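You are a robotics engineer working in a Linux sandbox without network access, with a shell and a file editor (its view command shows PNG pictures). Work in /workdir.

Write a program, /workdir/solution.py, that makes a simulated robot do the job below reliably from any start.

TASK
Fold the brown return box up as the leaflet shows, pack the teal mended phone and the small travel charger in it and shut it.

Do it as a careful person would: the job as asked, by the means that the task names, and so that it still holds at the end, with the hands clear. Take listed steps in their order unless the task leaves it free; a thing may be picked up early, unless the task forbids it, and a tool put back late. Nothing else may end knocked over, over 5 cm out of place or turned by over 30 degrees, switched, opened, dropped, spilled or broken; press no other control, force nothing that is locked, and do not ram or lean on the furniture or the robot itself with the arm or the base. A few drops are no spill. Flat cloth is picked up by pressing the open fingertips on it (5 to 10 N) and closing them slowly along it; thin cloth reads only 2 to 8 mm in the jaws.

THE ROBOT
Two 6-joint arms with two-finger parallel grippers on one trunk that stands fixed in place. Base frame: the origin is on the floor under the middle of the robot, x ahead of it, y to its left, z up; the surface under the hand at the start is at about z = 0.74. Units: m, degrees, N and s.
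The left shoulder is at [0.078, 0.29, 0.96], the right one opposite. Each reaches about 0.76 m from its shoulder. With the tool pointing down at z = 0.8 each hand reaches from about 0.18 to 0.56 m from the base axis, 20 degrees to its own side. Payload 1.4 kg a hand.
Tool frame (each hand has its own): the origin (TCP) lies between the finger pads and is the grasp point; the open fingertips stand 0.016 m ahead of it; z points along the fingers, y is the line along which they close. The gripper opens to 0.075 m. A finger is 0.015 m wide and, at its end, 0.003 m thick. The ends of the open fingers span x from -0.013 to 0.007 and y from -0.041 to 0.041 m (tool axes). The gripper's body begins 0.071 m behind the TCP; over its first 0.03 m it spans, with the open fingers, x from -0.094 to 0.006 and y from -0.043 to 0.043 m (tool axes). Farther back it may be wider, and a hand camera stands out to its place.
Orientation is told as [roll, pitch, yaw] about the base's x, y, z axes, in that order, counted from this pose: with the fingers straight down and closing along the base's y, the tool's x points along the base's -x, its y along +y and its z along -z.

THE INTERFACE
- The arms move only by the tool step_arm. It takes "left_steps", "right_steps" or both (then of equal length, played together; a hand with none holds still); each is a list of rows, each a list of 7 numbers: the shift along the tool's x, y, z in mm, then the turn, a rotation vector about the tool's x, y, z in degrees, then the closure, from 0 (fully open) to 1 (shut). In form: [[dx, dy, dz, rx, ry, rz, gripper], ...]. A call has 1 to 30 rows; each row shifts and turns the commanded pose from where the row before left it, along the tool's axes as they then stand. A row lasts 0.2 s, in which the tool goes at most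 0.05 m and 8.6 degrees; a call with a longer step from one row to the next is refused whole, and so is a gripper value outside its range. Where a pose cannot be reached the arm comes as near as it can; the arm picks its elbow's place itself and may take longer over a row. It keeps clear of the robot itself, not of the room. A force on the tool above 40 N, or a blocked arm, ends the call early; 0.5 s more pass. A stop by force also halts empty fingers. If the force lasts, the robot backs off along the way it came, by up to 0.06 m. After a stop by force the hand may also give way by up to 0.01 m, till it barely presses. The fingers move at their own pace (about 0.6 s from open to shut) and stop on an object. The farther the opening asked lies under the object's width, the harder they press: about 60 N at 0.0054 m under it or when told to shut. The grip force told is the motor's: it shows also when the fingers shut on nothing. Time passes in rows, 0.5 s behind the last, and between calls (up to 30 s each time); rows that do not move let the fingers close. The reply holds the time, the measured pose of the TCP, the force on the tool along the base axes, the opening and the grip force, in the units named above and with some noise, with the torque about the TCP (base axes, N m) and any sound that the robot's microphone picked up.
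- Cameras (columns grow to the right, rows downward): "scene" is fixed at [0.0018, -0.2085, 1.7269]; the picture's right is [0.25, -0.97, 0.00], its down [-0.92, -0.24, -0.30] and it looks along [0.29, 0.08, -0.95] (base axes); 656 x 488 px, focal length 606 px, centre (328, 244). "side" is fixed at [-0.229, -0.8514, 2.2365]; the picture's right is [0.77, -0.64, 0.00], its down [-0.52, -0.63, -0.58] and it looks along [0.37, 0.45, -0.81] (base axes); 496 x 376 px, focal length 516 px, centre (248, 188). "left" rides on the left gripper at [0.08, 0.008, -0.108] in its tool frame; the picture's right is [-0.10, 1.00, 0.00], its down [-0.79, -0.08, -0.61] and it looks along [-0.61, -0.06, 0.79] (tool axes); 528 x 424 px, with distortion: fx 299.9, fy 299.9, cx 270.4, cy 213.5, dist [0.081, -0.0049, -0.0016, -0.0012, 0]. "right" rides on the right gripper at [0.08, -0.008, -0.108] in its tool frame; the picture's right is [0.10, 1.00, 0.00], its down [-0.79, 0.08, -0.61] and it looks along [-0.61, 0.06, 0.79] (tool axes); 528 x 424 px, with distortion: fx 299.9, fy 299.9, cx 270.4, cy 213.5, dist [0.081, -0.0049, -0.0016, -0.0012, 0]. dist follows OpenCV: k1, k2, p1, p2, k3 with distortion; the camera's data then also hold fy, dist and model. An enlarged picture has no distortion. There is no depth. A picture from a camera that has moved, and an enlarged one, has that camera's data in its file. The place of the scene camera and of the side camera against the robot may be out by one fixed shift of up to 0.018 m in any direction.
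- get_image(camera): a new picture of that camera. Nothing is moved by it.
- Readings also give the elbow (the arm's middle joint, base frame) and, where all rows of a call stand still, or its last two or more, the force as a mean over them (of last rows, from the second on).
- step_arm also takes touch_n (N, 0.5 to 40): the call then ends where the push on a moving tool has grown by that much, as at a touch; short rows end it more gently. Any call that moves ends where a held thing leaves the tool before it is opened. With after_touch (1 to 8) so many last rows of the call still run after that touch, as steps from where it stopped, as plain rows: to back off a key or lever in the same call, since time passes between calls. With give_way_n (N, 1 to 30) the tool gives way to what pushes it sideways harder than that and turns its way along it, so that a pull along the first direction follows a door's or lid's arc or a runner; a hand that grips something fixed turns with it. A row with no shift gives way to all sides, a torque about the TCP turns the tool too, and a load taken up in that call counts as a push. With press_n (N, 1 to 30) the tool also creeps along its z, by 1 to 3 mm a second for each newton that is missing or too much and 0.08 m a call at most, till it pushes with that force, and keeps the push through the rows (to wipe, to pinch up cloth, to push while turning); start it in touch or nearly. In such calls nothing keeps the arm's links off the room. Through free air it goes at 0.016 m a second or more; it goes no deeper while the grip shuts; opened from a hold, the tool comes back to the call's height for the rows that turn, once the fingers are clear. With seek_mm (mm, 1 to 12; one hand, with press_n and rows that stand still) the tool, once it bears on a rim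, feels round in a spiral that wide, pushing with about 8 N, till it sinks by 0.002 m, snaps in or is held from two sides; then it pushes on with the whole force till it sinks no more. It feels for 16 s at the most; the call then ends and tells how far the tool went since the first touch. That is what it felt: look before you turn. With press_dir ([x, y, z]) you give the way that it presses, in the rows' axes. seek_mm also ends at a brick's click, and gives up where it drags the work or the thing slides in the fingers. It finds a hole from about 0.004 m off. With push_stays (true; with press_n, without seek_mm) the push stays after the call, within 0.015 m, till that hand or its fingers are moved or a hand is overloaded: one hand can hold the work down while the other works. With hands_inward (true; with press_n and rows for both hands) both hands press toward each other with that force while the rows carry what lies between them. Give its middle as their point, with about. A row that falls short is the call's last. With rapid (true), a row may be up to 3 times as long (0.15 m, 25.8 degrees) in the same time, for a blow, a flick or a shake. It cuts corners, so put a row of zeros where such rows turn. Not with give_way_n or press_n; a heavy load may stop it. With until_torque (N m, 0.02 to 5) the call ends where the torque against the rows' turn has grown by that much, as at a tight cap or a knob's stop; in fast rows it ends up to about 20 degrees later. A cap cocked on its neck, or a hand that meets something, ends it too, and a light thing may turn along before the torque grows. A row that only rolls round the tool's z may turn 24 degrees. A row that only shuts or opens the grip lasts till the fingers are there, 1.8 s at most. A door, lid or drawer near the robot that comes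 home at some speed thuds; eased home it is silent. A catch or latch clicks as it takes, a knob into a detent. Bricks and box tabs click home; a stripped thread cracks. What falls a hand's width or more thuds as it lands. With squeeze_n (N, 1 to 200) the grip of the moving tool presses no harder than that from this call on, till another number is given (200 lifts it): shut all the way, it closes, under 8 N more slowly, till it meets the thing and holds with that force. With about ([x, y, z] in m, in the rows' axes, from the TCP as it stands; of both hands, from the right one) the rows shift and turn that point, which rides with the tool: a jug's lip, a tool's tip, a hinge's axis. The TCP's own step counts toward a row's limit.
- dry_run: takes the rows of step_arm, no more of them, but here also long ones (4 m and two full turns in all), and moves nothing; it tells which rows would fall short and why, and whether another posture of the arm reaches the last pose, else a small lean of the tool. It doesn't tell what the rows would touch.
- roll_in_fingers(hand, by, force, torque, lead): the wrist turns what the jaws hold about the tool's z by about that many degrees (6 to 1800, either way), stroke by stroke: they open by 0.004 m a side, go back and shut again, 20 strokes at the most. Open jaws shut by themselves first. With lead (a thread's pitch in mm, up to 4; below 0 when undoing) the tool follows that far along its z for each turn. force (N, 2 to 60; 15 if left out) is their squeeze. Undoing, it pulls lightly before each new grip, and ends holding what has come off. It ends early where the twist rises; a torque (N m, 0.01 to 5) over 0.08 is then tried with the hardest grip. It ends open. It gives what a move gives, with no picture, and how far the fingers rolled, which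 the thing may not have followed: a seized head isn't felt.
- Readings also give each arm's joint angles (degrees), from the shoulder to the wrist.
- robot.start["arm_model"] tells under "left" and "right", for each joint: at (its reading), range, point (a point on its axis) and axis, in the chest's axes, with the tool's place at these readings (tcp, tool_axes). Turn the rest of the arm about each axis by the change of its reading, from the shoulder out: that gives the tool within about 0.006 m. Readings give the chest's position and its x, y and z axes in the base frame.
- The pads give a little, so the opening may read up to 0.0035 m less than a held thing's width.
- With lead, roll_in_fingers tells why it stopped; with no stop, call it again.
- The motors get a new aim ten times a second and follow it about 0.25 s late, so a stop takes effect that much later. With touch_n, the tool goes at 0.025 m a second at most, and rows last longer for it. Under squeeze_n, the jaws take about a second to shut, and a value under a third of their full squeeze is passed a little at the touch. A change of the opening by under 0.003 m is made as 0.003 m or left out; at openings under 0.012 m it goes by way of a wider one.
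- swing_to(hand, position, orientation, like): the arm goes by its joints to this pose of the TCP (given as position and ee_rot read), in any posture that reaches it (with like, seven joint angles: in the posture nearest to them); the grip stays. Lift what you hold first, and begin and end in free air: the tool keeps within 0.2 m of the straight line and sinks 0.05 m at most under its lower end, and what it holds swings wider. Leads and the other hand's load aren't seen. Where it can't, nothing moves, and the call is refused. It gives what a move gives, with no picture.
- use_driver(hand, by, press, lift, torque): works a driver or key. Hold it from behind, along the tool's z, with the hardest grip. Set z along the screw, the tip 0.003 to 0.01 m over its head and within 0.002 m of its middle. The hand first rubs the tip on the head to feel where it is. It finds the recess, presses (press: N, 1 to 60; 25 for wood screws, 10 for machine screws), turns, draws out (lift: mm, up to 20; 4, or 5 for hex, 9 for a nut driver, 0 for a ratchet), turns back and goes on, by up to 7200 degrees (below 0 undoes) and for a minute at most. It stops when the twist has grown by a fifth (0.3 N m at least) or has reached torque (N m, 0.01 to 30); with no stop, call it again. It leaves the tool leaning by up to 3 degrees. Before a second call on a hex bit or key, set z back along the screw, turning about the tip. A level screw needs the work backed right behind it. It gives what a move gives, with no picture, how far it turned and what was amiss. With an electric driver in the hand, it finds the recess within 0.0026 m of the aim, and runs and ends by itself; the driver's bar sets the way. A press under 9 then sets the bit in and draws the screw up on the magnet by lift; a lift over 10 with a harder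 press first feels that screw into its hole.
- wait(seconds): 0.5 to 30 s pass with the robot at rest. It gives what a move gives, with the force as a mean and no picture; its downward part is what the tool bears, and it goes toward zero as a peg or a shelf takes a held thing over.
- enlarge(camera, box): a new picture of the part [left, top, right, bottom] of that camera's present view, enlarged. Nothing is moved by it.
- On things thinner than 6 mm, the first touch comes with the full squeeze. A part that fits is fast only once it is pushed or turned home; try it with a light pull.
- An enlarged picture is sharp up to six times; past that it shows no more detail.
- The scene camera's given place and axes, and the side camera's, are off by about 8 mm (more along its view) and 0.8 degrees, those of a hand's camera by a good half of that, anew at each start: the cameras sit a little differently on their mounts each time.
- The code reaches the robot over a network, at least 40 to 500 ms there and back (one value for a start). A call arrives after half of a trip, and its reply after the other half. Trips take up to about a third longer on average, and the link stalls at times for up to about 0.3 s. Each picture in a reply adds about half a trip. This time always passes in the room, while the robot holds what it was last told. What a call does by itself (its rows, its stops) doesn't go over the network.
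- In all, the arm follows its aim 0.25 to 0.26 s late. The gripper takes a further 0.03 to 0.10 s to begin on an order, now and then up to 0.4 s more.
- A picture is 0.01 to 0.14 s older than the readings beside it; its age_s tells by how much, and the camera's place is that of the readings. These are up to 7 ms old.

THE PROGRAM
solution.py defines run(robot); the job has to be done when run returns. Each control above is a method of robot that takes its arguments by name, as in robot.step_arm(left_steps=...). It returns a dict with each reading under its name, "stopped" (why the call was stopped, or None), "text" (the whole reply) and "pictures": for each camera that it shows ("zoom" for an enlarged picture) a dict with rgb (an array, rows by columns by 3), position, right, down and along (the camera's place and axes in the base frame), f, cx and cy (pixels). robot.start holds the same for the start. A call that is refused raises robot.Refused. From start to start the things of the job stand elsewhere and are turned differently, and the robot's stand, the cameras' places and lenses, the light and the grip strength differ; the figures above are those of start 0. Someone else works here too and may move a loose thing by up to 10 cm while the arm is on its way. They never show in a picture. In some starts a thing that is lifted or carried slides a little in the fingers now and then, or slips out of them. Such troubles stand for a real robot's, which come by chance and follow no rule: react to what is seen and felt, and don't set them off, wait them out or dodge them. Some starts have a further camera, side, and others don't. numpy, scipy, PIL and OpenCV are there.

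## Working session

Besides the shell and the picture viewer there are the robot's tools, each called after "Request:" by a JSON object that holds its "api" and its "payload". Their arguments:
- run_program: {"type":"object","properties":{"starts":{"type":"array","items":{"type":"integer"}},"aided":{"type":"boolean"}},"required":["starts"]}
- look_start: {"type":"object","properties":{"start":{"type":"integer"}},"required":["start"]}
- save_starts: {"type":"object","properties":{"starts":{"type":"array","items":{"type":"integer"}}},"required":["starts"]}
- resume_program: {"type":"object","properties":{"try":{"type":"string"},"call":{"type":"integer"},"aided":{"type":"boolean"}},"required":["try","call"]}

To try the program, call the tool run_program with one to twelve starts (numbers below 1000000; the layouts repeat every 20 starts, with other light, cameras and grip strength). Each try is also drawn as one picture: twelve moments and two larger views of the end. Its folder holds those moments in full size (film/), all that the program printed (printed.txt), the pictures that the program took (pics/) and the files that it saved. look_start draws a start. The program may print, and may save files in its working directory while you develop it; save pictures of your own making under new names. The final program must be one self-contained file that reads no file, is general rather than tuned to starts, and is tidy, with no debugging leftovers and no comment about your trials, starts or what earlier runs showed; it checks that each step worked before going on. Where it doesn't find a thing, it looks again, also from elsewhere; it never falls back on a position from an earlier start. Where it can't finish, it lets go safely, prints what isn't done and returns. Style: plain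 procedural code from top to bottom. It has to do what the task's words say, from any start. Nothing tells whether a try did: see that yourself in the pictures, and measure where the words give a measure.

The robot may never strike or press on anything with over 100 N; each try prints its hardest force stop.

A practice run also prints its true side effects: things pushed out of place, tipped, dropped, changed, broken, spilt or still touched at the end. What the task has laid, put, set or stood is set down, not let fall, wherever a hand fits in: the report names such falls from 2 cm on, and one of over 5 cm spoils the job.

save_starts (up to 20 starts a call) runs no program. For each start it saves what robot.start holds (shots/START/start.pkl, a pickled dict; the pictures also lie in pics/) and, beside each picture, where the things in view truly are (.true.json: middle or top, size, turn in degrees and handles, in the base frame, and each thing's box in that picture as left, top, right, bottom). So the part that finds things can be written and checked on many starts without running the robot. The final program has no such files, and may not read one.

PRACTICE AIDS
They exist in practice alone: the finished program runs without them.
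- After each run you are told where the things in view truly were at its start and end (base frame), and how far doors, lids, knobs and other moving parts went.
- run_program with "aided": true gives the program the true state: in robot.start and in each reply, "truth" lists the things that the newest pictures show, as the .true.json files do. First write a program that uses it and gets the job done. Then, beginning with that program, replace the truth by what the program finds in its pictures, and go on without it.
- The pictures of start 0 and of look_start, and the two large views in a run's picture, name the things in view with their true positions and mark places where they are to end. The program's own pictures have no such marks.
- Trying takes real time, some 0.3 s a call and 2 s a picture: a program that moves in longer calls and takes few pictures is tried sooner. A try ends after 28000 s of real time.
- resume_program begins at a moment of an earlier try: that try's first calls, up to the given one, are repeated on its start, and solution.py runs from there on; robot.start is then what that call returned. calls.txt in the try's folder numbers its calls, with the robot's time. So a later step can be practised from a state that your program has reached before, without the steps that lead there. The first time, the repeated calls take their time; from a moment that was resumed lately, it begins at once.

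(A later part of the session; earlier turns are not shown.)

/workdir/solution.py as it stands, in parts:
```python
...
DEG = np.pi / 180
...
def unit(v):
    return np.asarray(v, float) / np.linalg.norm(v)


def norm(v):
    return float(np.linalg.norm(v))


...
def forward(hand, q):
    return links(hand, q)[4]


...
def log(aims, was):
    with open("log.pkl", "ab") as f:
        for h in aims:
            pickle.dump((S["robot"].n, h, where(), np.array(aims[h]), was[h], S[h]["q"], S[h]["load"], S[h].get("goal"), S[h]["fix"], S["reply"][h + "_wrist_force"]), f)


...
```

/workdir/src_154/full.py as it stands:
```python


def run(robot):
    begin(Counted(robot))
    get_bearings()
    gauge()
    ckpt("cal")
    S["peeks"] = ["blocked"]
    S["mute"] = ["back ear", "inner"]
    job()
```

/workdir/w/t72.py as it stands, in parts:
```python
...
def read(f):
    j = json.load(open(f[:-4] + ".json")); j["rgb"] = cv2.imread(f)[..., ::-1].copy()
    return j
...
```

Request:
{"api": "run_program", "payload": {"starts": [25,27,34], "aided": true}}

```text
start 25: the program ran to its end; ended at 332 s after 210 calls; force stops 0; side effects: none; picture: runs/162_start25/film.png
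truly, at the start (base frame, m): brown return box middle [0.481, 0.249, 0.747], turned 134.0 degrees; teal mended phone middle [0.525, -0.035, 0.754], turned 40.0 degrees; brown return box inside top [0.479, 0.248, 0.749], turned 134.0 degrees; small travel charger middle [0.305, -0.094, 0.757], turned -83.0 degrees; brown return box right lid wing middle [0.303, 0.202, 0.747], turned to 0.0 degrees (shut 90.0, open 0.0); brown return box right back ear middle [0.352, 0.265, 0.747], turned to 0.0 degrees (shut 90.0, open 0.0); brown return box lid middle [0.368, 0.139, 0.747], turned to 0.0 degrees (shut 90.0, open 0.0); brown return box back wall middle [0.422, 0.192, 0.747], turned to -0.0 degrees (shut 90.0, open 0.0); brown return box right side middle [0.41, 0.321, 0.747], turned to 0.0 degrees (shut 90.0, open 0.0); brown return box lid flap middle [0.317, 0.089, 0.747], turned to 0.0 degrees (shut 90.0, open 0.0); brown return box left lid wing middle [0.43, 0.072, 0.747], turned to 0.0 degrees (shut 90.0, open 0.0); brown return box left back ear middle [0.494, 0.121, 0.747], turned to 0.0 degrees (shut 90.0, open 0.0); brown return box right front ear middle [0.469, 0.379, 0.747], turned to -0.0 degrees (shut 90.0, open 0.0); brown return box front wall middle [0.539, 0.306, 0.747], turned to -0.0 degrees (shut 90.0, open 0.0); brown return box left side middle [0.551, 0.177, 0.747], turned to 0.0 degrees (shut 90.0, open 0.0); brown return box wall top middle [0.555, 0.322, 0.747], turned to 0.0 degrees (shut 90.0, open 0.0)
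truly, at the end (base frame, m): brown return box middle [0.435, 0.279, 0.747], turned 90.0 degrees; teal mended phone middle [0.526, -0.035, 0.754], turned 40.0 degrees; brown return box inside top [0.434, 0.279, 0.749], turned 90.0 degrees; small travel charger middle [0.307, -0.15, 0.757], turned -84.0 degrees; brown return box right lid wing middle [0.275, 0.369, 0.748], turned to 0.0 degrees (shut 90.0, open 0.0); brown return box right back ear middle [0.354, 0.363, 0.766], turned to -1.3 degrees (shut 90.0, open 0.0); brown return box lid flap middle [0.207, 0.277, 0.747], turned to -0.0 degrees (shut 90.0, open 0.0); brown return box lid middle [0.278, 0.278, 0.748], turned to -0.3 degrees (shut 90.0, open 0.0); brown return box right side middle [0.435, 0.364, 0.767], turned to 80.6 degrees (shut 90.0, open 0.0); brown return box back wall middle [0.354, 0.278, 0.748], turned to 0.2 degrees (shut 90.0, open 0.0); brown return box left lid wing middle [0.276, 0.187, 0.748], turned to 0.0 degrees (shut 90.0, open 0.0); brown return box left back ear middle [0.356, 0.188, 0.765], turned to -1.2 degrees (shut 90.0, open 0.0); brown return box right front ear middle [0.517, 0.365, 0.767], turned to -1.3 degrees (shut 90.0, open 0.0); brown return box left side middle [0.436, 0.189, 0.765], turned to 64.0 degrees (shut 90.0, open 0.0); brown return box front wall middle [0.517, 0.279, 0.747], turned to 0.0 degrees (shut 90.0, open 0.0); brown return box wall top middle [0.54, 0.28, 0.747], turned to -0.0 degrees (shut 90.0, open 0.0)
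truly, parts that move: brown return box right lid wing turns from 90 (shut) to 0 (open) degrees: 0 at the start, 0 to 0 on the way, 0 at the end; brown return box right back ear turns from 90 (shut) to 0 (open) degrees: 0 at the start, -6.4 to 0 on the way, -1.3 at the end; brown return box lid turns from 90 (shut) to 0 (open) degrees: 0 at the start, -0.3 to 0 on the way, -0.3 at the end; brown return box back wall turns from 90 (shut) to 0 (open) degrees: -0 at the start, -0.4 to 0.2 on the way, 0.2 at the end; brown return box right side turns from 90 (shut) to 0 (open) degrees: 0 at the start, -1.3 to 137.4 on the way, 80.6 at the end; brown return box lid flap turns from 90 (shut) to 0 (open) degrees: 0 at the start, 0 to 0 on the way, -0 at the end; brown return box left lid wing turns from 90 (shut) to 0 (open) degrees: 0 at the start, 0 to 0 on the way, 0 at the end; brown return box left back ear turns from 90 (shut) to 0 (open) degrees: 0 at the start, -1.2 to 0 on the way, -1.2 at the end
cal 0.87 2.8 [(7, 8), (7, 12)] edge 0.345 3 0.252
65 room 473,253,135
87 lay th 424,275,91
anchored true 16 r33 n-11 root -1,0
pried 33 [ 7  0 -1] true 64 r24 n-20 root -2,-0
shut true 32 r27 n-17 root -2,0
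anchored true 32 r18 n-14 root -2,0
pried 45 [ 3 -3 -3] true 135 r1 n-10 root -5,-0
STOP pry:1419/raise_inn row 14 (right hand): the arm was blocked (hand on something
Could not first this time: stopped in row 14 (right hand): the arm was blocked (hand on something outside); the commanded pose is now the measured one
145 first 425,283,92 Lside 72(72)
f 2.1 r 58 f 4.9 c -1 210 second 427,280,91 Rside 78(81)

start 27: the program ran to its end; ended at 344 s after 210 calls; force stops 0; side effects: none; picture: runs/162_start27/film.png
truly, at the start (base frame, m): brown return box middle [0.507, 0.18, 0.747], turned 7.0 degrees; teal mended phone middle [0.541, -0.162, 0.754], turned 64.0 degrees; brown return box inside top [0.507, 0.182, 0.749], turned 7.0 degrees; small travel charger middle [0.411, -0.083, 0.757], turned 56.0 degrees; brown return box left back ear middle [0.397, 0.247, 0.747], turned to 0.0 degrees (shut 90.0, open 0.0); brown return box left side middle [0.407, 0.167, 0.747], turned to -0.0 degrees (shut 90.0, open 0.0); brown return box left lid wing middle [0.397, 0.327, 0.747], turned to 0.0 degrees (shut 90.0, open 0.0); brown return box left front ear middle [0.418, 0.086, 0.747], turned to -0.0 degrees (shut 90.0, open 0.0); brown return box back wall middle [0.497, 0.261, 0.747], turned to 0.0 degrees (shut 90.0, open 0.0); brown return box lid middle [0.488, 0.336, 0.747], turned to -0.0 degrees (shut 90.0, open 0.0); brown return box front wall middle [0.518, 0.099, 0.747], turned to 0.0 degrees (shut 90.0, open 0.0); brown return box lid flap middle [0.479, 0.407, 0.747], turned to -0.0 degrees (shut 90.0, open 0.0); brown return box wall top middle [0.52, 0.077, 0.747], turned to 0.0 degrees (shut 90.0, open 0.0); brown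 return box inner wall middle [0.523, 0.054, 0.747], turned to 0.0 degrees (shut 90.0, open 0.0); brown return box right back ear middle [0.597, 0.273, 0.747], turned to 0.0 degrees (shut 90.0, open 0.0); brown return box right lid wing middle [0.578, 0.35, 0.747], turned to 0.0 degrees (shut 90.0, open 0.0)
truly, at the end (base frame, m): brown return box middle [0.476, 0.245, 0.747], turned 91.0 degrees; teal mended phone middle [0.541, -0.162, 0.754], turned 64.0 degrees; brown return box inside top [0.475, 0.245, 0.749], turned 91.0 degrees; small travel charger middle [0.411, -0.082, 0.757], turned 56.0 degrees; brown return box right lid wing middle [0.315, 0.333, 0.747], turned to -0.0 degrees (shut 90.0, open 0.0); brown return box right back ear middle [0.394, 0.328, 0.767], turned to -1.3 degrees (shut 90.0, open 0.0); brown return box lid flap middle [0.248, 0.24, 0.746], turned to -0.0 degrees (shut 90.0, open 0.0); brown return box lid middle [0.319, 0.242, 0.747], turned to -0.9 degrees (shut 90.0, open 0.0); brown return box right side middle [0.475, 0.33, 0.767], turned to 81.2 degrees (shut 90.0, open 0.0); brown return box back wall middle [0.395, 0.243, 0.748], turned to 0.1 degrees (shut 90.0, open 0.0); brown return box left lid wing middle [0.319, 0.151, 0.747], turned to 0.0 degrees (shut 90.0, open 0.0); brown return box left back ear middle [0.398, 0.153, 0.765], turned to -0.1 degrees (shut 90.0, open 0.0); brown return box right front ear middle [0.557, 0.332, 0.767], turned to -1.3 degrees (shut 90.0, open 0.0)
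truly, parts that move: brown return box left back ear turns from 90 (shut) to 0 (open) degrees: 0 at the start, -0.1 to 0 on the way, -0.1 at the end; brown return box left side turns from 90 (shut) to 0 (open) degrees: -0 at the start, -0 to 132.8 on the way, 62.7 at the end; brown return box left lid wing turns from 90 (shut) to 0 (open) degrees: 0 at the start, 0 to 0 on the way, 0 at the end; brown return box left front ear turns from 90 (shut) to 0 (open) degrees: -0 at the start, -0.1 to -0 on the way, -0.1 at the end; brown return box back wall turns from 90 (shut) to 0 (open) degrees: 0 at the start, 0 to 0.3 on the way, 0.1 at the end; brown return box lid turns from 90 (shut) to 0 (open) degrees: -0 at the start, -0.9 to -0 on the way, -0.9 at the end; brown return box front wall turns from 90 (shut) to 0 (open) degrees: 0 at the start, 0 to 0.1 on the way, 0 at the end; brown return box lid flap turns from 90 (shut) to 0 (open) degrees: -0 at the start, -0 to -0 on the way, -0 at the end
cal 0.7 2.9 [(7, 4), (7, 4)] edge 0.311 -1 0.384
40 room 520,178,7
62 lay th 486,242,92
anchored true 11 r35 n-9 root -2,-0
pried 33 [10  0 -2] true 56 r27 n-21 root -2,0
shut true 27 r31 n-17 root -3,-0
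anchored true 28 r19 n-15 root -2,-0
pried 45 [ 3 -2 -3] true 133 r2 n-9 root -3,0
STOP pry:1419/raise_inn row 14 (right hand): the arm was blocked (hand on something
Could not first this time: stopped in row 14 (right hand): the arm was blocked (hand on something outside); the commanded pose is now the measured one
118 first 486,246,93 Lside 71
STOP pin:1089/raise_out row 11 (right hand): the arm was blocked; the commanded pos
Could not second this time: stopped in row 11 (right hand): the arm was blocked; the commanded pose is now the measured one
143 second 485,245,93
f 1.4 r 58 f 6.3 c -1 210 second 489,242,91 ERR [-0.6 -1.6 -0.2] Rside 79(81)

start 34: the program ran to its end; ended at 319 s after 170 calls; force stops 0; side effects: none; picture: runs/162_start34/film.png
truly, at the start (base frame, m): brown return box middle [0.516, 0.102, 0.747], turned 113.0 degrees; teal mended phone middle [0.485, -0.292, 0.754], turned -117.0 degrees; brown return box inside top [0.515, 0.102, 0.749], turned 113.0 degrees; small travel charger middle [0.33, -0.169, 0.757], turned 27.0 degrees; brown return box right back ear middle [0.403, 0.164, 0.747], turned to 0.0 degrees (shut 90.0, open 0.0); brown return box right side middle [0.477, 0.196, 0.747], turned to 0.0 degrees (shut 90.0, open 0.0); brown return box right lid wing middle [0.334, 0.125, 0.747], turned to 0.0 degrees (shut 90.0, open 0.0); brown return box right front ear middle [0.553, 0.227, 0.747], turned to -0.0 degrees (shut 90.0, open 0.0); brown return box back wall middle [0.441, 0.071, 0.747], turned to -0.0 degrees (shut 90.0, open 0.0); brown return box lid middle [0.371, 0.042, 0.747], turned to 0.0 degrees (shut 90.0, open 0.0)
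truly, at the end (base frame, m): brown return box middle [0.439, 0.117, 0.747], turned 95.0 degrees; teal mended phone middle [0.485, -0.292, 0.754], turned -117.0 degrees; brown return box inside top [0.438, 0.117, 0.749], turned 95.0 degrees; small travel charger middle [0.33, -0.169, 0.757], turned 27.0 degrees; brown return box right lid wing middle [0.271, 0.193, 0.748], turned to 0.0 degrees (shut 90.0, open 0.0); brown return box right back ear middle [0.351, 0.194, 0.766], turned to -1.2 degrees (shut 90.0, open 0.0); brown return box right side middle [0.431, 0.202, 0.767], turned to 80.2 degrees (shut 90.0, open 0.0); brown return box lid middle [0.283, 0.102, 0.748], turned to -0.3 degrees (shut 90.0, open 0.0); brown return box lid flap middle [0.211, 0.096, 0.747], turned to -0.0 degrees (shut 90.0, open 0.0); brown return box right front ear middle [0.513, 0.21, 0.767], turned to -1.2 degrees (shut 90.0, open 0.0); brown return box back wall middle [0.358, 0.109, 0.748], turned to 0.2 degrees (shut 90.0, open 0.0)
truly, parts that move: brown return box right back ear turns from 90 (shut) to 0 (open) degrees: 0 at the start, -4.8 to 0 on the way, -1.2 at the end; brown return box right side turns from 90 (shut) to 0 (open) degrees: 0 at the start, -2 to 136.7 on the way, 80.2 at the end; brown return box right lid wing turns from 90 (shut) to 0 (open) degrees: 0 at the start, 0 to 0 on the way, 0 at the end; brown return box right front ear turns from 90 (shut) to 0 (open) degrees: -0 at the start, -4.8 to -0 on the way, -1.2 at the end; brown return box back wall turns from 90 (shut) to 0 (open) degrees: -0 at the start, -0 to 0.2 on the way, 0.2 at the end; brown return box lid turns from 90 (shut) to 0 (open) degrees: 0 at the start, -0.3 to 0 on the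 way, -0.3 at the end; brown return box lid flap turns from 90 (shut) to 0 (open) degrees: 0 at the start, 0 to 0 on the way, -0 at the end; brown return box left back ear turns from 90 (shut) to 0 (open) degrees: 0 at the start, -2.6 to 0 on the way, -1.2 at the end
cal 0.85 2.9 [(7, 6), (7, 12)] edge 0.187 5 0.255
40 room 510,101,113
58 lay th 426,112,96
anchored true 16 r33 n-10 root -1,0
pried 34 [ 6  0 -1] true 65 r24 n-20 root -2,-0
shut true 32 r29 n-18 root -4,0
anchored true 33 r19 n-16 root -2,-0
pried 45 [ 2 -1 -1] true 136 r4 n-11 root -4,-0
shut true 74 r7 n-22 root -5,-0
c -6 109 first 429,120,98 Lside 73
f 1.4 r 58 f 4.2 c -2 170 second 433,115,95 ERR [-0.4 -2.   0.4] Rside 78(80)
```

```bash
cd /workdir && cat > w/t76.py <<'E'
import sys, pickle, glob; sys.path.insert(0, "/workdir")
from solution import *
def recs(d):
    f = open(f"{d}/log.pkl", "rb")
    while True:
        try: yield pickle.load(f)
        except EOFError: return
out = []
for d in sorted(glob.glob("runs/16[012]_*") + glob.glob("runs/15[48]_*")):
    R = list(recs(d)); blocked = "was blocked" in open(d + "/printed.txt").read()
    for k, (n, h, wh, aims, was, q, load, goal, fix, F) in enumerate(R):
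        D = (forward(h, aims[-1]) - forward(h, q))[:3, 3]
        if "clear_h" in wh or "withdraw" in wh or norm(D) < 0.05: continue
        stop = k + 1 < len(R) and "clear_h" in R[k + 1][2]
        if stop and not blocked: continue
        out.append((norm(D), D * 1000, norm(F), np.array(F) @ unit(D), (aims[-1] - q) / DEG, d[5:], n, h[0], wh[:12], stop))
for lo in range(0, 36, 3):
    c = sorted((o for o in out if lo <= o[2] < lo + 3 and not o[-1]), key=lambda o: -o[0])[:2]
    for o in c: print(lo, round(o[0], 3), o[1], round(o[2], 1), round(o[3], 1), *o[4:9])
print()
for o in out:
    if o[-1]: print(round(o[0], 3), o[1], round(o[2], 1), *o[4:9])
E
python3 w/t76.py
```

```text
0 0.051 [ 8.4 16.2 47.7] 3.0 -1.4 [-0.1 -3.  -0.1 -5.5 -2.6  0.3] 160_start30 163 r turn_by_f:10
0 0.05 [ 2.2 22.6 45. ] 2.8 -2.4 [ 0.9 -2.5 -1.7 -2.9 -1.4  0.4] 160_start30 159 r turn_by_f:10
3 0.074 [ -7.3 -32.5 -66.6] 4.8 -3.1 [-3.8 12.8 -4.4 -2.8 -0.1 -7.1] 158_start34 1063 l track:345/sh
3 0.07 [ 7.9 27.9 63.9] 5.3 -5.3 [ 0.8 -3.9 -2.4 -3.2 -2.5  2. ] 154_start22 273 r turn_by_f:10
6 0.075 [-27.7 -38.3 -58.2] 7.4 -7.2 [-0.2  2.8  2.   8.1  3.3 -2.4] 162_start25 124 r pry:1415/rai
6 0.073 [ 2.3 31.2 66.1] 7.1 -6.9 [ 1.4 -3.7 -2.5 -3.6 -4.4  2.2] 154_start22 82 r turn_by_f:10
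9 0.089 [-33.  -32.9 -75.3] 12.0 -8.8 [ 0.3  5.3  1.5  6.   4.4 -2.1] 162_start27 97 r pry:1415/rai
9 0.07 [-28.9 -30.9 -55.6] 9.4 -8.4 [-0.7  4.1  2.1  5.   5.6 -2.6] 162_start34 97 r pry:1419/rai
12 0.114 [-32.4 -53.4 -95.9] 15.0 -9.8 [ 0.1  6.2  1.7  7.5  2.5 -1.4] 162_start25 154 r pin:1089/rai
12 0.079 [-40.8 -19.  -65.2] 13.1 -7.2 [ 1.5  5.6  0.6  4.1 -0.1 -0.6] 162_start27 99 r pry:1417/rai
15 0.127 [ -47.7  -50.4 -106.6] 17.1 -8.8 [ 0.9  6.7  3.4  6.6  3.2 -1.2] 160_start27 214 r pin:1069/rai
15 0.127 [ -36.2  -62.3 -104.1] 17.4 -11.4 [ 0.7  7.5  2.5  7.   6.3 -2.4] 160_start31 182 r pin:1069/rai
18 0.128 [ -34.1  -67.3 -103.3] 19.1 -12.1 [ 0.4  7.2  3.1  7.1  4.8 -1.1] 160_start31 606 r crease_fl:17
18 0.127 [ -27.1  -67.6 -104. ] 19.2 -11.9 [ 0.   7.2  2.6  7.5  7.3 -2.4] 160_start31 132 r pin:1069/rai
21 0.127 [ -31.7  -66.  -104. ] 22.5 -14.2 [ 0.8  7.4  5.2  3.1  7.7 -1.3] 158_start23 491 r crease_fl:17
21 0.126 [ -32.   -64.3 -103.3] 21.4 -11.5 [ 0.5  7.4  2.3  7.4  6.6 -2.4] 161_start31 149 r pin:1089/rai
24 0.126 [ -43.9  -58.  -103.2] 24.6 -16.3 [ 1.   8.   3.2  5.3  9.5 -3.3] 160_start28 144 r pin:1069/rai
24 0.125 [-48.6 -66.  -94.8] 25.1 -15.0 [ 0.4  7.4  3.1  8.5 12.8 -3.7] 154_start39 338 r pin:1068/fol
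27 0.12 [  17.4   55.5 -104.7] 27.5 -24.0 [  0.3   6.6   2.5 -15.2 -21.5   5. ] 154_start39 515 l press_tab:15
27 0.1 [-37.1 -87.4 -32.9] 28.6 -20.8 [ -3.3   5.    2.  -10.6  23.7  -6.8] 154_start23 892 l track:345/sh
30 0.067 [-16.1 -38.2 -52.2] 30.4 -23.8 [  0.2   5.8   3.4 -10.8  13.5  -2.8] 158_start34 1070 l track:345/sh
30 0.064 [-36.2   3.1 -52.7] 32.3 -23.6 [-1.3  6.7  3.8 -3.4  3.1 -0.9] 158_start34 951 l track:345/sh

0.078 [14.6 29.6 70.7] 0.5 [ 0.4 -4.1 -2.6 -4.7 -3.   2.2] 154_start22 227 r turn_by_f:10
0.078 [ 8.1 33.7 69.6] 1.1 [ 1.2 -4.1 -2.3 -5.2 -2.4  2.1] 154_start22 274 r turn_by_f:10
0.058 [46.9 33.5 -7.4] 12.3 [  1.8   1.3  -0.2 -13.   -6.5  -7.6] 154_start39 170 l slide_box:13
0.133 [ -43.5  -62.7 -109.1] 3.1 [ 0.9  6.   5.3  6.4  2.7 -1.2] 154_start39 603 r crease_fl:16
0.051 [ -0.2 -26.2  43.6] 9.8 [-1.5 -2.6 -0.6  5.8  9.7 -2.5] 154_start39 819 l turn_by_f:10
0.133 [ -46.4  -59.4 -109.7] 3.0 [ 0.8  5.5  5.2  7.3  2.3 -2. ] 158_start25 225 r pin:1068/rai
0.064 [ 5.9 31.3 55.3] 2.8 [ 0.6 -3.2 -0.7 -7.  -4.   0.7] 160_start30 116 r turn_by_f:10
0.08 [ 8.7 35.5 70.9] 2.1 [ 1.3 -3.8 -2.4 -6.2 -4.1  2.3] 161_start22 118 r turn_by_f:11
0.13 [ -39.6  -55.5 -111.1] 3.6 [ 1.   7.3  2.   8.2  4.3 -1.8] 161_start22 243 r pin:1089/rai
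0.132 [ -45.4  -56.6 -110.5] 2.2 [ 1.   6.8  3.3  7.3  2.4 -1.4] 161_start25 239 r pin:1089/rai
0.132 [ -46.2  -57.  -109.6] 2.3 [ 1.   6.1  4.5  6.6  2.4 -1.5] 161_start25 266 r pin:1089/rai
0.111 [-37.8 -54.6 -88.4] 0.6 [-0.4  5.   3.3  8.7  5.  -3. ] 162_start25 128 r pry:1419/rai
0.105 [-38.5 -46.3 -86.3] 1.9 [-0.3  5.1  3.   7.9  5.5 -3. ] 162_start27 101 r pry:1419/rai
0.119 [-45.1 -46.8 -99.8] 2.3 [ 1.   6.3  2.5  7.1  3.  -1.9] 162_start27 126 r pin:1089/rai
```

```bash
cd /workdir && cat mk.sh && wc -l src/*.py && cat src/full.py && cat src/a_core.py
```

```text
#!/bin/bash
cd /workdir/src; if [ $# = 0 ]; then set a_core.py b_see.py c_box.py c_fit.py d_move.py f_fold.py g_lid.py h_things.py dev.py e_cal.py i_run.py x.py; fi; cat "$@" > ../solution.py; python3 -m py_compile ../solution.py
   413 src/a_core.py
   395 src/b_see.py
    43 src/c_box.py
   156 src/c_fit.py
   268 src/d_move.py
   207 src/dev.py
    73 src/e_cal.py
   461 src/f_fold.py
    13 src/full.py
   142 src/g_lid.py
   168 src/h_things.py
   119 src/i_run.py
    12 src/x.py
  2470 total


def run(robot):
    begin(Counted(robot))
    get_bearings()
    gauge()
    ckpt("cal")
    S["peeks"] = ["blocked", "snag", "rocked", "let go"]
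    S["mute"] = ["back ear", "inner"]
    S["tofile"] = True
    S["traces"] = {"left wing": "polar", "right wing": "polar", "lid": "left"}
    S["watch"] = ["back", "lid", "wing"]
    job()
import itertools
import re

import cv2
import numpy as np
from scipy.optimize import least_squares
from scipy.spatial.transform import Rotation

HANDS = ("left", "right")
DEG = np.pi / 180
UP = np.array([0.0, 0.0, 1.0])
BOARD_Z = 0.746          # the top of the work board; the calibration ties both arms to this plane
CARD = 0.0028            # thickness of the card

S = {}                   # all that the program has learnt so far


class GiveUp(Exception):
    """One try at a step has failed."""


class Unfinished(Exception):
    """The job cannot be finished."""


# ---------------------------------------------------------------- poses

def rx(a):
    c, s = np.cos(a), np.sin(a)
    return np.array([[1, 0, 0], [0, c, -s], [0, s, c]])


def ry(a):
    c, s = np.cos(a), np.sin(a)
    return np.array([[c, 0, s], [0, 1, 0], [-s, 0, c]])


def rz(a):
    c, s = np.cos(a), np.sin(a)
    return np.array([[c, -s, 0], [s, c, 0], [0, 0, 1]])


def rot(v):
    return cv2.Rodrigues(np.asarray(v, float))[0]


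def rotvec(R):
    return Rotation.from_matrix(R).as_rotvec()


def frame(R=np.eye(3), p=(0, 0, 0)):
    T = np.eye(4)
    T[:3, :3] = R
    T[:3, 3] = p
    return T


def inv(T):
    return frame(T[:3, :3].T, -T[:3, :3].T @ T[:3, 3])


def nudge(x):
    return frame(rot(x[3:]), x[:3])


def carry(T, X):
    return np.asarray(X) @ T[:3, :3].T + T[:3, 3]


def shifted(T, d):
    return frame(T[:3, :3], T[:3, 3] + d)


def unit(v):
    return np.asarray(v, float) / np.linalg.norm(v)


def norm(v):
    return float(np.linalg.norm(v))


def wrap(a):
    return (a + np.pi) % (2 * np.pi) - np.pi


def yaw_of(T):
    return np.arctan2(T[1, 0], T[0, 0])


def between(A, B, t):
    return frame(A[:3, :3] @ rot(t * rotvec(A[:3, :3].T @ B[:3, :3])), A[:3, 3] + t * (B[:3, 3] - A[:3, 3]))


def tool(fingers, camera_side):
    """Tool axes with the fingers along one direction and the hand camera toward another."""
    z = unit(fingers)
    x = unit(np.asarray(camera_side, float) - z * (z @ camera_side))
    return np.stack([x, np.cross(z, x), z], 1)


def toward(heading):
    return np.array([np.cos(heading * DEG), np.sin(heading * DEG), 0.0])


def leaning(heading, tilt, camera_heading):
    """Tool axes of a hand whose top leans toward one heading and whose camera stands toward another (degrees)."""
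    return rot(np.cross(UP, toward(heading)) * tilt * DEG) @ tool(-UP, toward(camera_heading))


# ---------------------------------------------------------------- the arms

ARM_FOOT = {"left": np.array([0.06, 0.3, 0.96]), "right": np.array([0.06, -0.3, 0.96])}
SHOULDER, UPPER_ARM, FOREARM, FOREARM_BEND, WRIST = 0.02, 0.264, 0.2522, 13.76 * DEG, 0.074
TCP = np.array([0.044, 0, 0.1663])                       # from the wrist's middle, tool axes
TIP = frame(p=(0, 0, 0.016))                             # the fingertips, from the TCP
POINT_DOWN = np.diag([-1.0, 1.0, -1.0])
LOWEST = np.array([-120, -30, 22, -86, -84, -115]) * DEG
HIGHEST = np.array([120, 110, 165, 86, 84, 115]) * DEG
STIFFNESS = np.array([80, 80, 80, 10, 10, 10.0])         # N m / rad
FRICTION = np.array([0.31, 0.3, 0.5, 0.51, 0.58, 0.6]) * DEG             # how far a joint trails its aim,
FRICTION_BY_LOAD = np.array([0, 0.083, 0.043, 0.32, 0.75, 0]) * DEG      # and how much farther for each N m of weight
WEIGHTS = np.array([14.7, 9.8, 4.9, 8.8])                # N, at the elbow, the wrist's two joints and the hand
FARTHEST_AIM = 0.124                                     # an arm that stays farther from its aim counts as blocked
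BACKLASH = np.array([0.18, 0.07, 0.05, 0.0, 0.07, 0.1]) * DEG


def links(hand, q):
    """Shoulder, elbow, the wrist's two joints and the TCP's pose at the joint angles q."""
    A = rz(q[0])
    shoulder = ARM_FOOT[hand] + A[:, 0] * SHOULDER
    elbow = shoulder + A @ ry(q[1])[:, 2] * UPPER_ARM
    pitch = elbow + A @ ry(q[1] + q[2] - FOREARM_BEND)[:, 2] * FOREARM
    B = A @ ry(q[1] + q[2] + q[3])
    wrist = pitch + B[:, 2] * WRIST
    R = B @ rx(q[4]) @ rz(q[5])
    return shoulder, elbow, pitch, wrist, frame(R, wrist + R @ TCP)


def forward(hand, q):
    return links(hand, q)[4]


def inverse(hand, T):
    W = T[:3, 3] - T[:3, :3] @ TCP - ARM_FOOT[hand]
    turn = np.arctan2(W[1], W[0])
    W, R = rz(-turn) @ W, rz(-turn) @ T[:3, :3]
    pitch = np.arctan2(R[0, 2], R[2, 2]) % (2 * np.pi)
    M = ry(-pitch) @ R
    x, z = W[0] - SHOULDER - WRIST * np.sin(pitch), W[2] - WRIST * np.cos(pitch)
    bend = np.arccos(np.clip((x * x + z * z - UPPER_ARM ** 2 - FOREARM ** 2) / (2 * UPPER_ARM * FOREARM), -1, 1))
    lift = np.arctan2(x, z) - np.arctan2(FOREARM * np.sin(bend), UPPER_ARM + FOREARM * np.cos(bend))
    bend += FOREARM_BEND
    return np.array([turn, lift, bend, pitch - lift - bend, np.arctan2(-M[1, 2], M[2, 2]), np.arctan2(-M[0, 1], M[0, 0])])


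def foot_error(hand, fix):
    foot = frame(p=ARM_FOOT[hand])
    return foot @ nudge(fix[6:12]) @ inv(foot)


def true_tip(hand, q, side=0.0, fix=None):
    """Where the fingertips truly are at these motor angles; side tells where each joint sits in its play."""
    fix = S[hand]["fix"] if fix is None else fix
    return foot_error(hand, fix) @ forward(hand, q + fix[:6] - BACKLASH * side) @ TIP


def joints_for(hand, T):
    fix = S[hand]["fix"]
    return inverse(hand, inv(foot_error(hand, fix)) @ T @ inv(TIP)) - fix[:6]


def joints_in_range(hand, T):
    """Joint angles for this pose; where the arm is too short or the wrist too bent, the hand tilts about its fingertips."""
    q = joints_for(hand, T)
    axis = rz(q[0])[:, 1]
    for tilt in np.arange(0.5, 40, 0.5):
        if q[2] > LOWEST[2] - DEG and q[3] < HIGHEST[3] + DEG:
            break
        q = joints_for(hand, frame(rot(-axis * tilt * DEG) @ T[:3, :3], T[:3, 3]))
    return np.clip(q, LOWEST - DEG, HIGHEST + DEG)


def camera_room(T):
    """How far the hand camera stays from the robot's shelf at this pose."""
    x, _, z = carry(T, (0.08, 0, -0.124))
    return max(x - 0.19, z - 0.9)


def joint_slack(hand, T):
    """How far, in degrees, the nearest joint stays from its end at this pose."""
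    q = joints_for(hand, T)
    return min((q - LOWEST).min(), (HIGHEST - q).min()) / DEG


def slack(hand, T):
    """The joints' slack, or less where the camera has little room; 2 mm of that count as a degree."""
    return min(joint_slack(hand, T), camera_room(T) / 0.002)


def play_side(hand):
    return np.tanh((S[hand]["aim"] - S[hand]["q"]) / (0.2 * DEG))


def tip(hand):
    return true_tip(hand, S[hand]["q"], play_side(hand))


def give(hand, q, force, point=None):
    """How far the soft joints give when the hand pushes with this force at this point (the fingertips if None)."""
    T = true_tip(hand, q)
    own = np.zeros(3) if point is None else carry(inv(T), point)
    return np.array([carry(true_tip(hand, q + e * 1e-5), own) - carry(T, own) for e in np.eye(6)]) @ force / 1e-5 / STIFFNESS


def friction(hand, q):
    def energy(q):
        _, elbow, pitch, wrist, T = links(hand, q)
        return WEIGHTS @ (elbow[2], pitch[2], wrist[2], carry(T, (-0.04, 0, -0.1))[2])

    return FRICTION + FRICTION_BY_LOAD * np.abs(np.array([energy(q + e * 1e-4) for e in np.eye(6)]) - energy(q)) / 1e-4


def read_pose(reply, hand):
    R = Rotation.from_euler("xyz", reply[hand + "_ee_rot"], degrees=True).as_matrix() @ POINT_DOWN
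    return frame(R, reply[hand + "_position"])


def note(reply):
    S["reply"] = reply
    S["clicks"] = S.get("clicks", 0) + "".join(re.findall(r"heard:.*", reply["text"])).count("click")
    for hand in HANDS:
        S[hand]["q"] = inverse(hand, read_pose(reply, hand))
        S[hand]["width"] = reply[hand + "_width"]


def swing(hand, T):
    """A free move to an absolute pose, after which the arm's aim is known exactly."""
    q = joints_for(hand, T)
    pose = forward(hand, q)
    angles = Rotation.from_matrix(pose[:3, :3] @ POINT_DOWN).as_euler("xyz", degrees=True)
    note(S["robot"].swing_to(hand=hand, position=pose[:3, 3].tolist(), orientation=angles.tolist()))
    S[hand].update(aim=q, goal=T, astray=False, load=np.zeros(6))


def rows_between(hand, a, b, parts, grip):
    poses = [forward(hand, q) for q in np.linspace(a, b, parts + 1)]
    steps = [inv(A) @ B for A, B in zip(poses, poses[1:])]
    return [[*(D[:3, 3] * 1000).tolist(), *(rotvec(D[:3, :3]) / DEG).tolist(), float(grip)] for D in steps]


def short_rows(text):
    """The numbers of the rows that a reply names as out of reach."""
    return [int(n) for rows in re.findall(r"(?:fall short|as far as the arm can): row ([\d, ]+)", text) for n in rows.split(",")]


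def send(aims, grips=None, **options):
    """Play lists of joint aims, one row each, or more where a row would be too long."""
    count = max(len(a) for a in aims.values())
    done = 0
    while done < count:
        rows, owner = {hand: [] for hand in aims}, []
        for i in range(done, count):
            ends = {hand: np.clip(a[min(i, len(a) - 1)], LOWEST - DEG, HIGHEST + DEG) for hand, a in aims.items()}
            steps = [inv(forward(hand, S[hand]["aim"])) @ forward(hand, q) for hand, q in ends.items()]
            parts = int(max(max(norm(D[:3, 3]) / 0.045, norm(rotvec(D[:3, :3])) / (7.8 * DEG)) for D in steps)) + 1
            if owner and len(owner) + parts > 30:
                break
            for hand, q in ends.items():
                if grips and hand in grips:
                    S[hand]["grip"] = grips[hand][min(i, len(grips[hand]) - 1)]
                rows[hand] += rows_between(hand, S[hand]["aim"], q, parts, S[hand]["grip"])
                S[hand]["aim"] = q
            owner += [i] * parts
        was = {h: S[h]["q"] for h in HANDS}
        reply = S["robot"].step_arm(**{hand + "_steps": r for hand, r in rows.items()}, **options)
        note(reply); log(aims, was)
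        done = owner[-1] + 1
        if reply["stopped"]:
            if not S.get("quiet"): print("STOP", where(), reply["stopped"][11:70])
            others = {hand: [S[hand]["aim"]] * 3 for hand in HANDS if hand not in aims and S[hand]["load"].any()}
            for hand in HANDS:
                S[hand].update(aim=S[hand]["q"], astray=True)
            if "left the tool" not in reply["stopped"]:
                for hand in HANDS:
                    S[hand]["load"] = np.zeros(6)
                raise GiveUp(reply["stopped"])
            if others:
                send(others)
            done = owner[min(int(re.search(r"row (\d+)", reply["stopped"])[1]), len(owner)) - 1]
        elif short_rows(reply["text"]):
            print("SHORT", where(), [l[:5] + re.sub("the arm would|short by| degrees", "", l[58:]) for l in reply["text"].splitlines() if "reach" in l])
            for hand in aims:
                S[hand].update(aim=S[hand]["q"] + S[hand]["load"], astray=True)
            if max(map(float, re.findall(r"short by ([\d.]+) m", reply["text"])), default=1) > 0.012:
                raise GiveUp("a hand could not get to its place")


def aims_along(hand, poses, pushes=None):
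    """Joint aims that lead the soft, rubbing joints through these poses; pushes lists (force, point) pairs for each."""
    arm = S[hand]
    side = np.clip((arm["aim"] - arm["q"] - arm["load"]) / friction(hand, arm["q"]), -1, 1)
    last, aims = arm["q"], []
    for i, T in enumerate(poses):
        q = joints_in_range(hand, T)
        arm["load"] = sum((give(hand, q, *p) for p in (pushes[i] if pushes else ())), np.zeros(6))
        side = np.clip(side + (q - last) / (0.12 * DEG), -1, 1)
        lead = (friction(hand, q) + BACKLASH) * side
        while norm((forward(hand, q + lead + arm["load"]) - forward(hand, q))[:3, 3]) > FARTHEST_AIM:
            arm["load"] = 0.97 * arm["load"]
        aims.append(q + lead + arm["load"])
        last = q
    arm["goal"] = poses[-1]
    return aims


def line(A, B, pace=0.02):
    turn = norm(rotvec(A[:3, :3].T @ B[:3, :3]))
    n = int(max(norm(B[:3, 3] - A[:3, 3]) / pace, turn / (7 * DEG))) + 1
    return [between(A, B, (i + 1) / n) for i in range(n)]


def route(hand, stations, pace=0.02):
    poses, last = [], tip(hand)
    for T in stations:
        poses += line(last, T, pace)
        last = T
    return poses


def follow(hand, poses, pushes=None, grip=None, rest=0, **options):
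    aims = aims_along(hand, poses, pushes)
    send({hand: aims + aims[-1:] * rest}, None if grip is None else {hand: np.atleast_1d(grip)}, **options)


def track(hand, poses, pushes, piece=3, most=7.0, grips=None, behind=1.0):
    """Follow a path against a load: after every few rows, what the joints lag behind is added to their aims.
    Where the fingertips are farther behind than is allowed, the path waits for them."""
    arm = S[hand]
    aims, extra = aims_along(hand, poses, pushes), np.zeros(6)
    limit = np.abs([give(hand, arm["q"], most * e) for e in np.eye(3)]).max(0) + 0.5 * DEG
    for i in range(0, len(poses), piece):
        part = aims[i:i + piece]
        T = poses[i + len(part) - 1]
        for gain in (0.7, 1, 1, 1, 1):
            send({hand: [a + extra for a in part]}, None if grips is None else {hand: grips[i:i + piece][-len(part):]})
            extra = np.clip(extra + gain * (joints_in_range(hand, T) + BACKLASH * play_side(hand) - arm["q"]), -limit, limit)
            if S.get("trace") == "polar" and "H" in S: polar(hand, S["H"], str(np.int32(np.round((tip(hand) - T)[:3, 3] @ S["H"][:3, :3] * 1000))))
            elif S.get("trace") in HANDS: trace(hand, T)
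            if norm((T - tip(hand))[:3, 3]) < behind:
                break
            part = part[-1:]
    arm["load"] = arm["load"] + extra


def ease_off(hand, poses):
    """Follow these poses while the push that the hand has built up fades away."""
    load = S[hand]["load"]
    aims = aims_along(hand, poses)
    send({hand: [a + load * share for a, share in zip(aims, np.linspace(1, 0, len(aims) + 1)[1:])]})


def settle(hand, T=None, within=0.0012):
    """Correct the aim until the fingertips rest at T."""
    arm = S[hand]
    T = arm["goal"] = arm["goal"] if T is None else T
    for allowed in (0.035, 0.018, 0.012):
        off = (tip(hand) - T)[:3, 3]
        if norm(off) < within:
            return True
        if norm(np.r_[off[:2], max(off[2], 0.4 * off[2])]) > allowed:
            peek("blocked", hand); print("off", where(), (tip(hand) - T)[:3, 3] * 1000, arm["q"] / DEG, (arm["aim"] - arm["q"]) / DEG, (joints_for(hand, T) - arm["q"]) / DEG, allowed)
            raise GiveUp(f"something is in the way of the {hand} hand")
        error = joints_in_range(hand, T) + BACKLASH * play_side(hand) - arm["q"]
        lead = (arm["aim"] - arm["q"] - arm["load"]) * np.sign(error)
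        lead = np.sign(error) * np.maximum(lead, 0.75 * friction(hand, arm["q"]))
        off = np.abs(error) > np.array([0.06, 0.07, 0.08, 0.15, 0.15, 0.5]) * DEG
        rest = 0.5 * (arm["aim"] - arm["q"] - arm["load"])
        send({hand: [arm["q"] + arm["load"] + np.where(off, lead + error, rest)]})
    return norm(tip(hand)[:3, 3] - T[:3, 3]) < within


def go(hand, *stations, pace=0.03, grip=None, within=None):
    follow(hand, route(hand, stations, pace), grip=grip, rest=3 if within else 0)
    if within:
        settle(hand, within=within)


def push(hand, force, rows=3):
    """Push with the fingertips from where they are."""
    arm = S[hand]
    load = give(hand, arm["q"], force)
    aim = arm["q"] + load + friction(hand, arm["q"]) * np.clip(load / (0.5 * DEG), -1, 1)
    arm["load"] = load
    send({hand: list(np.linspace(arm["aim"], aim, rows + 1)[1:])})


def closure(width):
    return float(np.clip(1 - width / 0.075, 0, 1))


def set_grip(hand, closure, rows=3, **options):
    send({hand: [S[hand]["aim"]] * rows}, {hand: [closure]}, **options)


def begin(robot):
    S.clear()
    S["robot"] = robot
    for hand in HANDS:
        S[hand] = dict(fix=FIX_GUESS.copy(), grip=0.0, load=np.zeros(6), astray=True, views=[], apexes=[])
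    note(robot.start)
    for hand in HANDS:
        S[hand]["aim"] = S[hand]["q"]
        S[hand]["mount"] = inv(read_pose(robot.start, hand) @ TIP) @ camera_frame(robot.start["pictures"][hand])
```

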